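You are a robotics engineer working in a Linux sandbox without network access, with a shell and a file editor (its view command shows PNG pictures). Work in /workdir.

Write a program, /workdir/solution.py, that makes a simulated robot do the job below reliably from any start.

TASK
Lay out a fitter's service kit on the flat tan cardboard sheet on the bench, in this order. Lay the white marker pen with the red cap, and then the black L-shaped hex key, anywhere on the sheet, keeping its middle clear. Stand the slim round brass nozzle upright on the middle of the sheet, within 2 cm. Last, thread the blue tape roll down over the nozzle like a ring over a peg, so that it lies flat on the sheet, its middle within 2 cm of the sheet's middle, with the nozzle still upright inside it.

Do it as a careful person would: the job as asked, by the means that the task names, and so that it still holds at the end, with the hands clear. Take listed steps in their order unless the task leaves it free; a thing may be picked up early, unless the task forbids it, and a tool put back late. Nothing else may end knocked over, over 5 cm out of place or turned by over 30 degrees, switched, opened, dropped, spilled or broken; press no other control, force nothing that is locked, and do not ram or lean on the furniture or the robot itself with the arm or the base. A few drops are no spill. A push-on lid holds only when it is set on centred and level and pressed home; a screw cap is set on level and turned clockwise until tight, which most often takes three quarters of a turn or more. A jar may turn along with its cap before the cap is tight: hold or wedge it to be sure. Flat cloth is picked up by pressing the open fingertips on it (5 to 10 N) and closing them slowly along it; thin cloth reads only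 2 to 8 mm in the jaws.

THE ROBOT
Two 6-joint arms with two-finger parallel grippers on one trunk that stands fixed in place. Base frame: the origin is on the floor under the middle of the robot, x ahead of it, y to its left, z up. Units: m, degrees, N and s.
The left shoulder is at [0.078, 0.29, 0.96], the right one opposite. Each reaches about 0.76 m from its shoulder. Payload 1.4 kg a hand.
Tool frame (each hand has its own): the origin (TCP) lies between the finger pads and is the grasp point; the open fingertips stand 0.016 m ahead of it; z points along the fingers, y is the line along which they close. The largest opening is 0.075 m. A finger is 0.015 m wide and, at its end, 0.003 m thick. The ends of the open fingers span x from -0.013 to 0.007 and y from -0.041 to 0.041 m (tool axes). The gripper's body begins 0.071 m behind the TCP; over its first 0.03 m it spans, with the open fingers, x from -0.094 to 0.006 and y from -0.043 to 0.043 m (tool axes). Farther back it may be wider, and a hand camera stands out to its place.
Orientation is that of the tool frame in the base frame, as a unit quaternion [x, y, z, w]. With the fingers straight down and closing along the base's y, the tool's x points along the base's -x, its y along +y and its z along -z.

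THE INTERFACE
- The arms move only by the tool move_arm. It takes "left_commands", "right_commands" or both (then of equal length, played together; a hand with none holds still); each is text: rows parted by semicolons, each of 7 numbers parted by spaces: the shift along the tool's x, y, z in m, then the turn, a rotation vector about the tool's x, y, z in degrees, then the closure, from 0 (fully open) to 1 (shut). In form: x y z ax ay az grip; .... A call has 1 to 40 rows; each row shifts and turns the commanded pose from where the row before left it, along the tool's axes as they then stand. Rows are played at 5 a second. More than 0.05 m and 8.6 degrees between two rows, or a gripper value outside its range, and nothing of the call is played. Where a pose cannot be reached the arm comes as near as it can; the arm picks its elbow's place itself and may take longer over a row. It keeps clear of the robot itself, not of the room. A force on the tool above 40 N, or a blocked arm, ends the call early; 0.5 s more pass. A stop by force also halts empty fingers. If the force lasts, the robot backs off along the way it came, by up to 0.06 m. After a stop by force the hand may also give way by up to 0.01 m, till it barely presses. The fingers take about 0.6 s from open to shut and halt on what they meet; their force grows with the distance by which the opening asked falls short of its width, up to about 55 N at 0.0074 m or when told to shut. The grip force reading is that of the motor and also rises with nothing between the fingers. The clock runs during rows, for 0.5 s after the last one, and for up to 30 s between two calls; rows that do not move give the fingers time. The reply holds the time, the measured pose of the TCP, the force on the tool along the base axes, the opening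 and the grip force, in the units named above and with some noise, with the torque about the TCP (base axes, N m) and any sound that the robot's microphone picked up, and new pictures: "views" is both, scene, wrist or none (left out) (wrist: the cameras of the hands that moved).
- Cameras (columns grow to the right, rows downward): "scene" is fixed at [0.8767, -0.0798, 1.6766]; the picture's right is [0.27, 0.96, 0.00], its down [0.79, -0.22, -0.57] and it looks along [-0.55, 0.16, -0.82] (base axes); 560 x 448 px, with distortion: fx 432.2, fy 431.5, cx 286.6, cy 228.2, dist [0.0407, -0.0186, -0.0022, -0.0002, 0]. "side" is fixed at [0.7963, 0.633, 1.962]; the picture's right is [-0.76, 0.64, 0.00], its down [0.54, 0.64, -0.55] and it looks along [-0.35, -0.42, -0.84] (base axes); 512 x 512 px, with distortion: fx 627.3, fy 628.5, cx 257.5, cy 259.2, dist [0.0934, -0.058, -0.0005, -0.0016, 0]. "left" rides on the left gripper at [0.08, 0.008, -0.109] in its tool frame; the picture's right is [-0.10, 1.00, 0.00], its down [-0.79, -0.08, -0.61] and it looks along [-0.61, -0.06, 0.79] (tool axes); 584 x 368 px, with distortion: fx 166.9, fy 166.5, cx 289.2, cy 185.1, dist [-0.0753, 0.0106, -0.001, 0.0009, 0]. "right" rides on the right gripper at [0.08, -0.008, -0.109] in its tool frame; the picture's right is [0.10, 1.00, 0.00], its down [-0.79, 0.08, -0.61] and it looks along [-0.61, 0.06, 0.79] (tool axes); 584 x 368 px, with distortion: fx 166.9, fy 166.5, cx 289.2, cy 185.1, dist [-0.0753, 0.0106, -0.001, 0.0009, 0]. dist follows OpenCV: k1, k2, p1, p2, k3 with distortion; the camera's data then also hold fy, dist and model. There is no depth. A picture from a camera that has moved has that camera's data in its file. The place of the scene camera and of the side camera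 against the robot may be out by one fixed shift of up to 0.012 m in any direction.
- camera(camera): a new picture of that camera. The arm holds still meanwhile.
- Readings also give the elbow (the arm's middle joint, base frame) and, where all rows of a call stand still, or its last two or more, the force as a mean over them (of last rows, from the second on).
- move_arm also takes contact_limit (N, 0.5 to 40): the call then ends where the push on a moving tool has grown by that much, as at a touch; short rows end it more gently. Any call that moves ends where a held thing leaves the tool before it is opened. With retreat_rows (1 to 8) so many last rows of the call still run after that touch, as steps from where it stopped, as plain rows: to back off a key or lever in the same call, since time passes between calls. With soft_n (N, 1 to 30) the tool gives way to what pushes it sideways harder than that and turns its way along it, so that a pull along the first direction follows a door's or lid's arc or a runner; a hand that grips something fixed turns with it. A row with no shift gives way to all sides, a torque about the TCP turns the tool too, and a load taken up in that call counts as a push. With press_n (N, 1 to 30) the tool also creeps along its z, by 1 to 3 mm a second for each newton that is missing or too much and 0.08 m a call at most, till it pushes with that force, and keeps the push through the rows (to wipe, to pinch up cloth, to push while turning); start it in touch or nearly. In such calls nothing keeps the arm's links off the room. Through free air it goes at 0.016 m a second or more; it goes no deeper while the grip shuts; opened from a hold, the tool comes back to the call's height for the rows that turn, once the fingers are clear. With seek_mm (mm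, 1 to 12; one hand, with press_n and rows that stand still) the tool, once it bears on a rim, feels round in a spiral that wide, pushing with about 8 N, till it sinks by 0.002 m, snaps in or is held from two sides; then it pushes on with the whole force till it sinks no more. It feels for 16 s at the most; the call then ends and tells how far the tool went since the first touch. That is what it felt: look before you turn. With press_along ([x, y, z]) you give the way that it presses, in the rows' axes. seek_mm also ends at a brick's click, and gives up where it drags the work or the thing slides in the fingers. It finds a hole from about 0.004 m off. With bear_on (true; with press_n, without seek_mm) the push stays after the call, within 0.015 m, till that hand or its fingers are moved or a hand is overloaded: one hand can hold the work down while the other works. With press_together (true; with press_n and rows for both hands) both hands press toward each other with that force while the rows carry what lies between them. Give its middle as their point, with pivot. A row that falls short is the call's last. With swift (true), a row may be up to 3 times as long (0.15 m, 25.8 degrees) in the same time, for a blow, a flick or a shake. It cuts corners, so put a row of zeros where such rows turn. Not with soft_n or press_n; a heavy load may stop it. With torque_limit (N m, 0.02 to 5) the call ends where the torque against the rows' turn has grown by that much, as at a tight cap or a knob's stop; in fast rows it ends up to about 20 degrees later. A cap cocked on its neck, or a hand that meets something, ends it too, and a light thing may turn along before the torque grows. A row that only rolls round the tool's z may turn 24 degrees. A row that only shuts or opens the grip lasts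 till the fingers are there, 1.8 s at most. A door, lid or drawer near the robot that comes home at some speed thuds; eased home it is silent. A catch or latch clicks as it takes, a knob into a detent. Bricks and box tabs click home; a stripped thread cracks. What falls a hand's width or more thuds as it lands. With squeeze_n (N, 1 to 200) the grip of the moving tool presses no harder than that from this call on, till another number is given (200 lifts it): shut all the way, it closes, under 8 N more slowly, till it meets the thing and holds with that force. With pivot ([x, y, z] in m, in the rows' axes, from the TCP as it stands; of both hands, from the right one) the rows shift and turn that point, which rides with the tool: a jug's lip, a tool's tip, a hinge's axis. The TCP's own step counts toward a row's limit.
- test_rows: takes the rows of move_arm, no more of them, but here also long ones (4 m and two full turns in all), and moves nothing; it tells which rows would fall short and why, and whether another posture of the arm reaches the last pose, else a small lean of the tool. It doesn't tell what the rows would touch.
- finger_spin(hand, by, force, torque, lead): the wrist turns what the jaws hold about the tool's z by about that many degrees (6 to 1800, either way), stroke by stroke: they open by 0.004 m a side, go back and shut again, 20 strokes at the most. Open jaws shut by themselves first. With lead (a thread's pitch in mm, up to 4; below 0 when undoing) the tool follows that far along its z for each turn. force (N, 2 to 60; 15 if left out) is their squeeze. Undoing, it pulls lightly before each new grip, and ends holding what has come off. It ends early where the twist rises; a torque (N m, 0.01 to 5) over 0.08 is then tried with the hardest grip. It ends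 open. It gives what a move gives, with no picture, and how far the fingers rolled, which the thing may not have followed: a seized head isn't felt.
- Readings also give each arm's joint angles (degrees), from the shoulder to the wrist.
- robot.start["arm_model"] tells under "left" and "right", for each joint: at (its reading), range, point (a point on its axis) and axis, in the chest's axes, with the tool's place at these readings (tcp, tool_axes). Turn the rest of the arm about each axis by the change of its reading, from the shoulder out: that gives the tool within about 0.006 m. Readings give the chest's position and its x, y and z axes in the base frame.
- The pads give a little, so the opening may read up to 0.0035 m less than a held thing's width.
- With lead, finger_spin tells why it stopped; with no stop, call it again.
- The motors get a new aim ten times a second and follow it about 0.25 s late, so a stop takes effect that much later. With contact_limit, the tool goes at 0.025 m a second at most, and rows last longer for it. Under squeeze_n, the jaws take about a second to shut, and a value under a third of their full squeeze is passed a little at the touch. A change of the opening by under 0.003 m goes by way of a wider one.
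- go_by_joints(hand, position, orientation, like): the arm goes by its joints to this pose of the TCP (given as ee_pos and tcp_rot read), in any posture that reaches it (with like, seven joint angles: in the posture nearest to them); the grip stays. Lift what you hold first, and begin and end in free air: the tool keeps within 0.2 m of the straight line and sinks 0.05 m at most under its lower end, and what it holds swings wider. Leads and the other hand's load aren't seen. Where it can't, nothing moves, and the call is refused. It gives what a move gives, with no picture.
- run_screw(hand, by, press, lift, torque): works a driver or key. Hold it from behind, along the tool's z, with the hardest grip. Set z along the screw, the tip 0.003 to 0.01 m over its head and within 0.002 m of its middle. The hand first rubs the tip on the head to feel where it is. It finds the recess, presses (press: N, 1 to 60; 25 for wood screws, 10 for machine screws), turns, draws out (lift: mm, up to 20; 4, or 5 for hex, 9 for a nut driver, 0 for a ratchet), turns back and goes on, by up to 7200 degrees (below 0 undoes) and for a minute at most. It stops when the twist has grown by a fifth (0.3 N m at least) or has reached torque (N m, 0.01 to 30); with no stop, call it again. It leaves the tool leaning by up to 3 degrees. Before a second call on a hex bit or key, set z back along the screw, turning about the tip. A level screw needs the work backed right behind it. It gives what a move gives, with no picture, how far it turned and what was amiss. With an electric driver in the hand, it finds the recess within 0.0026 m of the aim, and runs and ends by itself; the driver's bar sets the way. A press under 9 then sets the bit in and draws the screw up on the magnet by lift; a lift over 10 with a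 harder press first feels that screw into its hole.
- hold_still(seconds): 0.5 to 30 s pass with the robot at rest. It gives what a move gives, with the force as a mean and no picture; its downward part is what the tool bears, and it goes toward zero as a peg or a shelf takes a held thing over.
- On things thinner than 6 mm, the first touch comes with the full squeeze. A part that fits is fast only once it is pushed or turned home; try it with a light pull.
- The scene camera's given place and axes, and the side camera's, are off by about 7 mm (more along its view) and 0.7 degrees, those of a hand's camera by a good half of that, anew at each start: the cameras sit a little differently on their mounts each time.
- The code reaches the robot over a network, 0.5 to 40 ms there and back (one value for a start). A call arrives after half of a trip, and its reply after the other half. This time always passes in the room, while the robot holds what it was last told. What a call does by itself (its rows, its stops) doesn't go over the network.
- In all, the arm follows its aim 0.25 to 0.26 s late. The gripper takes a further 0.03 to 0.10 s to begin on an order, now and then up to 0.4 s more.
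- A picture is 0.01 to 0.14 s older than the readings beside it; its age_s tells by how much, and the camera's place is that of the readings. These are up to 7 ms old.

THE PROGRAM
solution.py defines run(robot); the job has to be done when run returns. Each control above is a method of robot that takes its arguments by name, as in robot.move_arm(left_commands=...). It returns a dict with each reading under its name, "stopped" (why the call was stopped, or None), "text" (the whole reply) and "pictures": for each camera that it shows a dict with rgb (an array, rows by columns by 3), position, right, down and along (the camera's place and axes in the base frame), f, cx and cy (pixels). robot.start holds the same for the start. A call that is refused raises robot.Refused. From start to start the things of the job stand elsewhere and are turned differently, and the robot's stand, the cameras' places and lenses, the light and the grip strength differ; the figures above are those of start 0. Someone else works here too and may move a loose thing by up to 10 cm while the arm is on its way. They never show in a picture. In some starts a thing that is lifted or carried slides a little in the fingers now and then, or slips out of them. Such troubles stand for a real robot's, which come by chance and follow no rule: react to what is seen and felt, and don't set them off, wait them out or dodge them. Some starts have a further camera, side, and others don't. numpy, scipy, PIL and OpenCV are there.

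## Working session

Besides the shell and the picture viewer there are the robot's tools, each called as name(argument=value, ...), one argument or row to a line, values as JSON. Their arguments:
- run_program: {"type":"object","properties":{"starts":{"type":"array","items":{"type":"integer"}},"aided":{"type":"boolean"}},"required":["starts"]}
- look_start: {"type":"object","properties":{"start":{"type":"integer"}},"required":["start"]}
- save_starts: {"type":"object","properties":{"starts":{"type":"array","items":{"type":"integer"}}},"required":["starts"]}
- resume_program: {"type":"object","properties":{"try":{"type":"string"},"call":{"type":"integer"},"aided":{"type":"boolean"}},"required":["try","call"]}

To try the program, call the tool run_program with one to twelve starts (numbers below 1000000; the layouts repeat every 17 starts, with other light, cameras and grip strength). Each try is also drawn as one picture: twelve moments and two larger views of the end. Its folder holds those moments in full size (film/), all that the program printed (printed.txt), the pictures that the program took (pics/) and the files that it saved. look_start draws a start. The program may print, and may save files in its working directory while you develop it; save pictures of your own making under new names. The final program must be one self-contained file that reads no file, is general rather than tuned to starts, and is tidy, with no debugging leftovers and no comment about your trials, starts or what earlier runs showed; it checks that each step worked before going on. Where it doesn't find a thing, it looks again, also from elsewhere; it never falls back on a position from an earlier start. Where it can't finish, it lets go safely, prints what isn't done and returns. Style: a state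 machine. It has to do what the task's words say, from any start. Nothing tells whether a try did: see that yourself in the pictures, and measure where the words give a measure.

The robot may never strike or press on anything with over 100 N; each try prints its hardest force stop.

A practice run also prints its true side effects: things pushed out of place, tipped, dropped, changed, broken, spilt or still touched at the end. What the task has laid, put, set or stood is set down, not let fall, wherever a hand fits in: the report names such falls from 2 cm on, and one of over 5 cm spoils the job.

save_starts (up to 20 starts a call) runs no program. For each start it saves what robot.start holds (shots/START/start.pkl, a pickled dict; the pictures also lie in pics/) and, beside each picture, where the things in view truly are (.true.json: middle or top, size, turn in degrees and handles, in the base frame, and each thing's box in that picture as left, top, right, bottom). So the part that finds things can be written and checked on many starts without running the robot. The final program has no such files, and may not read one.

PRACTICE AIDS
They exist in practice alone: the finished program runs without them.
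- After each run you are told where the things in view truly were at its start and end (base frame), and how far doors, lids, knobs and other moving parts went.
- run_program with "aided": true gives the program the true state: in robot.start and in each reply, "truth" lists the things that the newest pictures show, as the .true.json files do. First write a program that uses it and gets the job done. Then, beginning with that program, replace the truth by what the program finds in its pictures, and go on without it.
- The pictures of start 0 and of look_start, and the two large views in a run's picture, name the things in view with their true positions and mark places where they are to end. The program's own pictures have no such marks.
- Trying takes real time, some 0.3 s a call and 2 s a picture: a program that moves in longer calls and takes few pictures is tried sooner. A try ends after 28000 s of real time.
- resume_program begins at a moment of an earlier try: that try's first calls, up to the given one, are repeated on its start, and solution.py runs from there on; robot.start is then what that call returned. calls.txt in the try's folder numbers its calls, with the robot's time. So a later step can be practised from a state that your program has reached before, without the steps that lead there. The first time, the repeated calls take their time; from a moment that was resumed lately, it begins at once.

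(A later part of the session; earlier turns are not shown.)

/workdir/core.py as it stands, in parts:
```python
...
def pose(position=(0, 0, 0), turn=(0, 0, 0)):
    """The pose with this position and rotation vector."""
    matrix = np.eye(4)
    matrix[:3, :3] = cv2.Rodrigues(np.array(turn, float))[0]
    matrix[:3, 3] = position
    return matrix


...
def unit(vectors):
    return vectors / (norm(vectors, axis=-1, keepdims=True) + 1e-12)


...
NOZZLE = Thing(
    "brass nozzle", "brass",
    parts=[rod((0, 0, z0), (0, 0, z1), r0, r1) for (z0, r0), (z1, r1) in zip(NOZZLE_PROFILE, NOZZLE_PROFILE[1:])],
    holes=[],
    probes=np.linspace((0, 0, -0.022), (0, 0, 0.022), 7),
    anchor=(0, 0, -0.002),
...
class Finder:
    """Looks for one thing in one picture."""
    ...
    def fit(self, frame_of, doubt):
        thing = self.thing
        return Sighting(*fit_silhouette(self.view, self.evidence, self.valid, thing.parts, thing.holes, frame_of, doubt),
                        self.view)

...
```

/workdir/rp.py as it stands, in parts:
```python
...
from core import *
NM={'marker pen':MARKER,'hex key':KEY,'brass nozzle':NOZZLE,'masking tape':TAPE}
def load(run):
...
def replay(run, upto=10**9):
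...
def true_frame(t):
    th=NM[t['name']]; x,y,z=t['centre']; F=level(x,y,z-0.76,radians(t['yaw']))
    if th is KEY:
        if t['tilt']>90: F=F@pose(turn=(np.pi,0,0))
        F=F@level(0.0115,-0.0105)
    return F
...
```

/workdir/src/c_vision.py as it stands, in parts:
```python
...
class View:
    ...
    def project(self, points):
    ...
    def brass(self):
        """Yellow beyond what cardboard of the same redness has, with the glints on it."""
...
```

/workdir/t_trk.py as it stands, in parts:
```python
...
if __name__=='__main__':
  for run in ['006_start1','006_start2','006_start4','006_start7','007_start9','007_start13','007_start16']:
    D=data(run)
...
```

View /workdir/v/a.png

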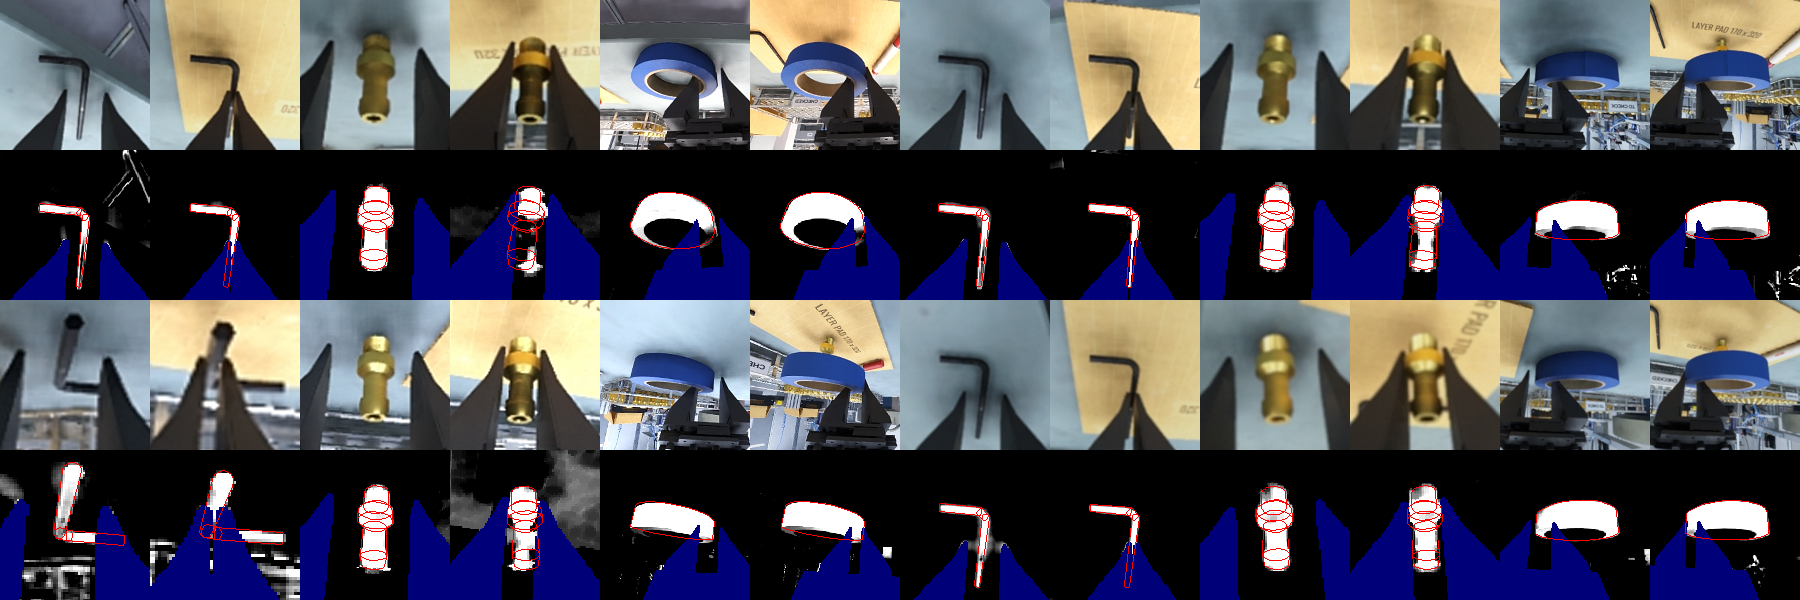

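```bash
cd /workdir; python - <<'E'
from rp import *
ims=[];acc=[]
for run in ['006_start2','006_start4','006_start7','007_start9','007_start16','007_start15','007_start13']:
    for i,st,vs,w,tr in replay(run,200):
        if st=='grasp:brass nozzle':
            v=vs[0]; F=true_frame(tr['brass nozzle']); los=unit(F[:3,3]-v.frame[:3,3]); a=unit(np.cross(los,(0,0,1))); b=np.cross(a,los)
            r=Finder(w,NOZZLE,v).fit(lambda c: pose(a*c[0]+b*c[1])@F,(0.01,0.01)); c=r.frame[:3,3]
            u,z=np.meshgrid(np.arange(-80,81)*0.0002,np.arange(170,-171,-1)*0.0002)
            px=v.project(c+u[...,None]*a+z[...,None]*np.array([0,0,1])).astype(np.float32)
            im=cv2.remap(v.rgb,px[...,0],px[...,1],cv2.INTER_CUBIC).clip(0,255).astype(np.uint8); e=cv2.remap(v.brass.astype(np.float32),px[...,0],px[...,1],cv2.INTER_LINEAR)
            im[45::25,::4]=255; im[::4,5::25]=255; ims.append(im); print(run,round(np.degrees(np.arcsin(-los[2]))),(e.sum(1)[30:320:10]*0.1).round(1).tolist()); break
cv2.imwrite('v/a.png',np.hstack(ims)[...,::-1])
E
```

```text
006_start2 33 [0.0, 4.0, 6.0, 6.900000095367432, 7.099999904632568, 7.0, 7.0, 6.099999904632568, 5.900000095367432, 5.800000190734863, 5.800000190734863, 5.699999809265137, 5.800000190734863, 6.199999809265137, 8.100000381469727, 9.899999618530273, 10.100000381469727, 10.199999809265137, 10.300000190734863, 10.399999618530273, 10.300000190734863, 9.800000190734863, 8.5, 7.699999809265137, 7.400000095367432, 7.400000095367432, 7.400000095367432, 6.900000095367432, 5.599999904632568]
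006_start4 31 [1.0, 3.799999952316284, 6.800000190734863, 6.900000095367432, 7.300000190734863, 7.5, 7.300000190734863, 6.699999809265137, 5.900000095367432, 6.0, 6.0, 6.0, 5.900000095367432, 6.099999904632568, 7.0, 9.100000381469727, 10.0, 9.800000190734863, 9.800000190734863, 10.199999809265137, 10.0, 9.5, 8.0, 7.5, 7.5, 7.5, 7.400000095367432, 6.699999809265137, 5.199999809265137]
006_start7 15 [0.0, 0.10000000149011612, 3.4000000953674316, 6.5, 6.800000190734863, 6.800000190734863, 6.400000095367432, 6.099999904632568, 5.800000190734863, 5.800000190734863, 5.900000095367432, 5.800000190734863, 5.699999809265137, 5.800000190734863, 6.400000095367432, 8.300000190734863, 9.899999618530273, 10.5, 10.699999809265137, 10.5, 9.800000190734863, 8.399999618530273, 7.300000190734863, 7.099999904632568, 7.099999904632568, 7.199999809265137, 7.099999904632568, 5.400000095367432, 0.6000000238418579]
007_start9 24 [0.0, 1.899999976158142, 4.5, 6.099999904632568, 6.5, 6.599999904632568, 6.800000190734863, 6.300000190734863, 6.099999904632568, 6.099999904632568, 6.0, 5.800000190734863, 5.599999904632568, 5.400000095367432, 5.900000095367432, 7.699999809265137, 8.899999618530273, 9.399999618530273, 10.0, 10.199999809265137, 10.0, 8.899999618530273, 7.800000190734863, 7.0, 7.0, 7.099999904632568, 6.400000095367432, 4.599999904632568, 2.200000047683716]
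007_start16 12 [0.0, 0.0, 4.599999904632568, 6.699999809265137, 6.800000190734863, 6.599999904632568, 5.900000095367432, 5.400000095367432, 5.400000095367432, 5.5, 5.5, 5.5, 5.599999904632568, 5.599999904632568, 6.199999809265137, 8.600000381469727, 9.899999618530273, 10.399999618530273, 10.699999809265137, 10.699999809265137, 9.800000190734863, 7.699999809265137, 7.099999904632568, 7.0, 7.099999904632568, 7.099999904632568, 6.900000095367432, 5.300000190734863, 1.600000023841858]
007_start15 14 [0.0, 0.30000001192092896, 4.800000190734863, 6.400000095367432, 7.099999904632568, 7.699999809265137, 7.099999904632568, 6.5, 6.400000095367432, 6.199999809265137, 6.099999904632568, 6.199999809265137, 6.300000190734863, 6.900000095367432, 7.400000095367432, 7.699999809265137, 9.600000381469727, 11.0, 10.899999618530273, 10.800000190734863, 10.100000381469727, 8.399999618530273, 7.199999809265137, 7.099999904632568, 7.300000190734863, 7.5, 7.400000095367432, 5.900000095367432, 1.600000023841858]
007_start13 28 [0.0, 2.299999952316284, 5.599999904632568, 8.800000190734863, 7.699999809265137, 7.5, 8.800000190734863, 8.100000381469727, 6.0, 6.5, 7.099999904632568, 7.300000190734863, 7.199999809265137, 7.199999809265137, 7.900000095367432, 9.399999618530273, 9.800000190734863, 10.199999809265137, 10.5, 10.399999618530273, 9.899999618530273, 8.899999618530273, 7.699999809265137, 7.400000095367432, 7.300000190734863, 7.300000190734863, 7.099999904632568, 6.0, 3.799999952316284]
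```

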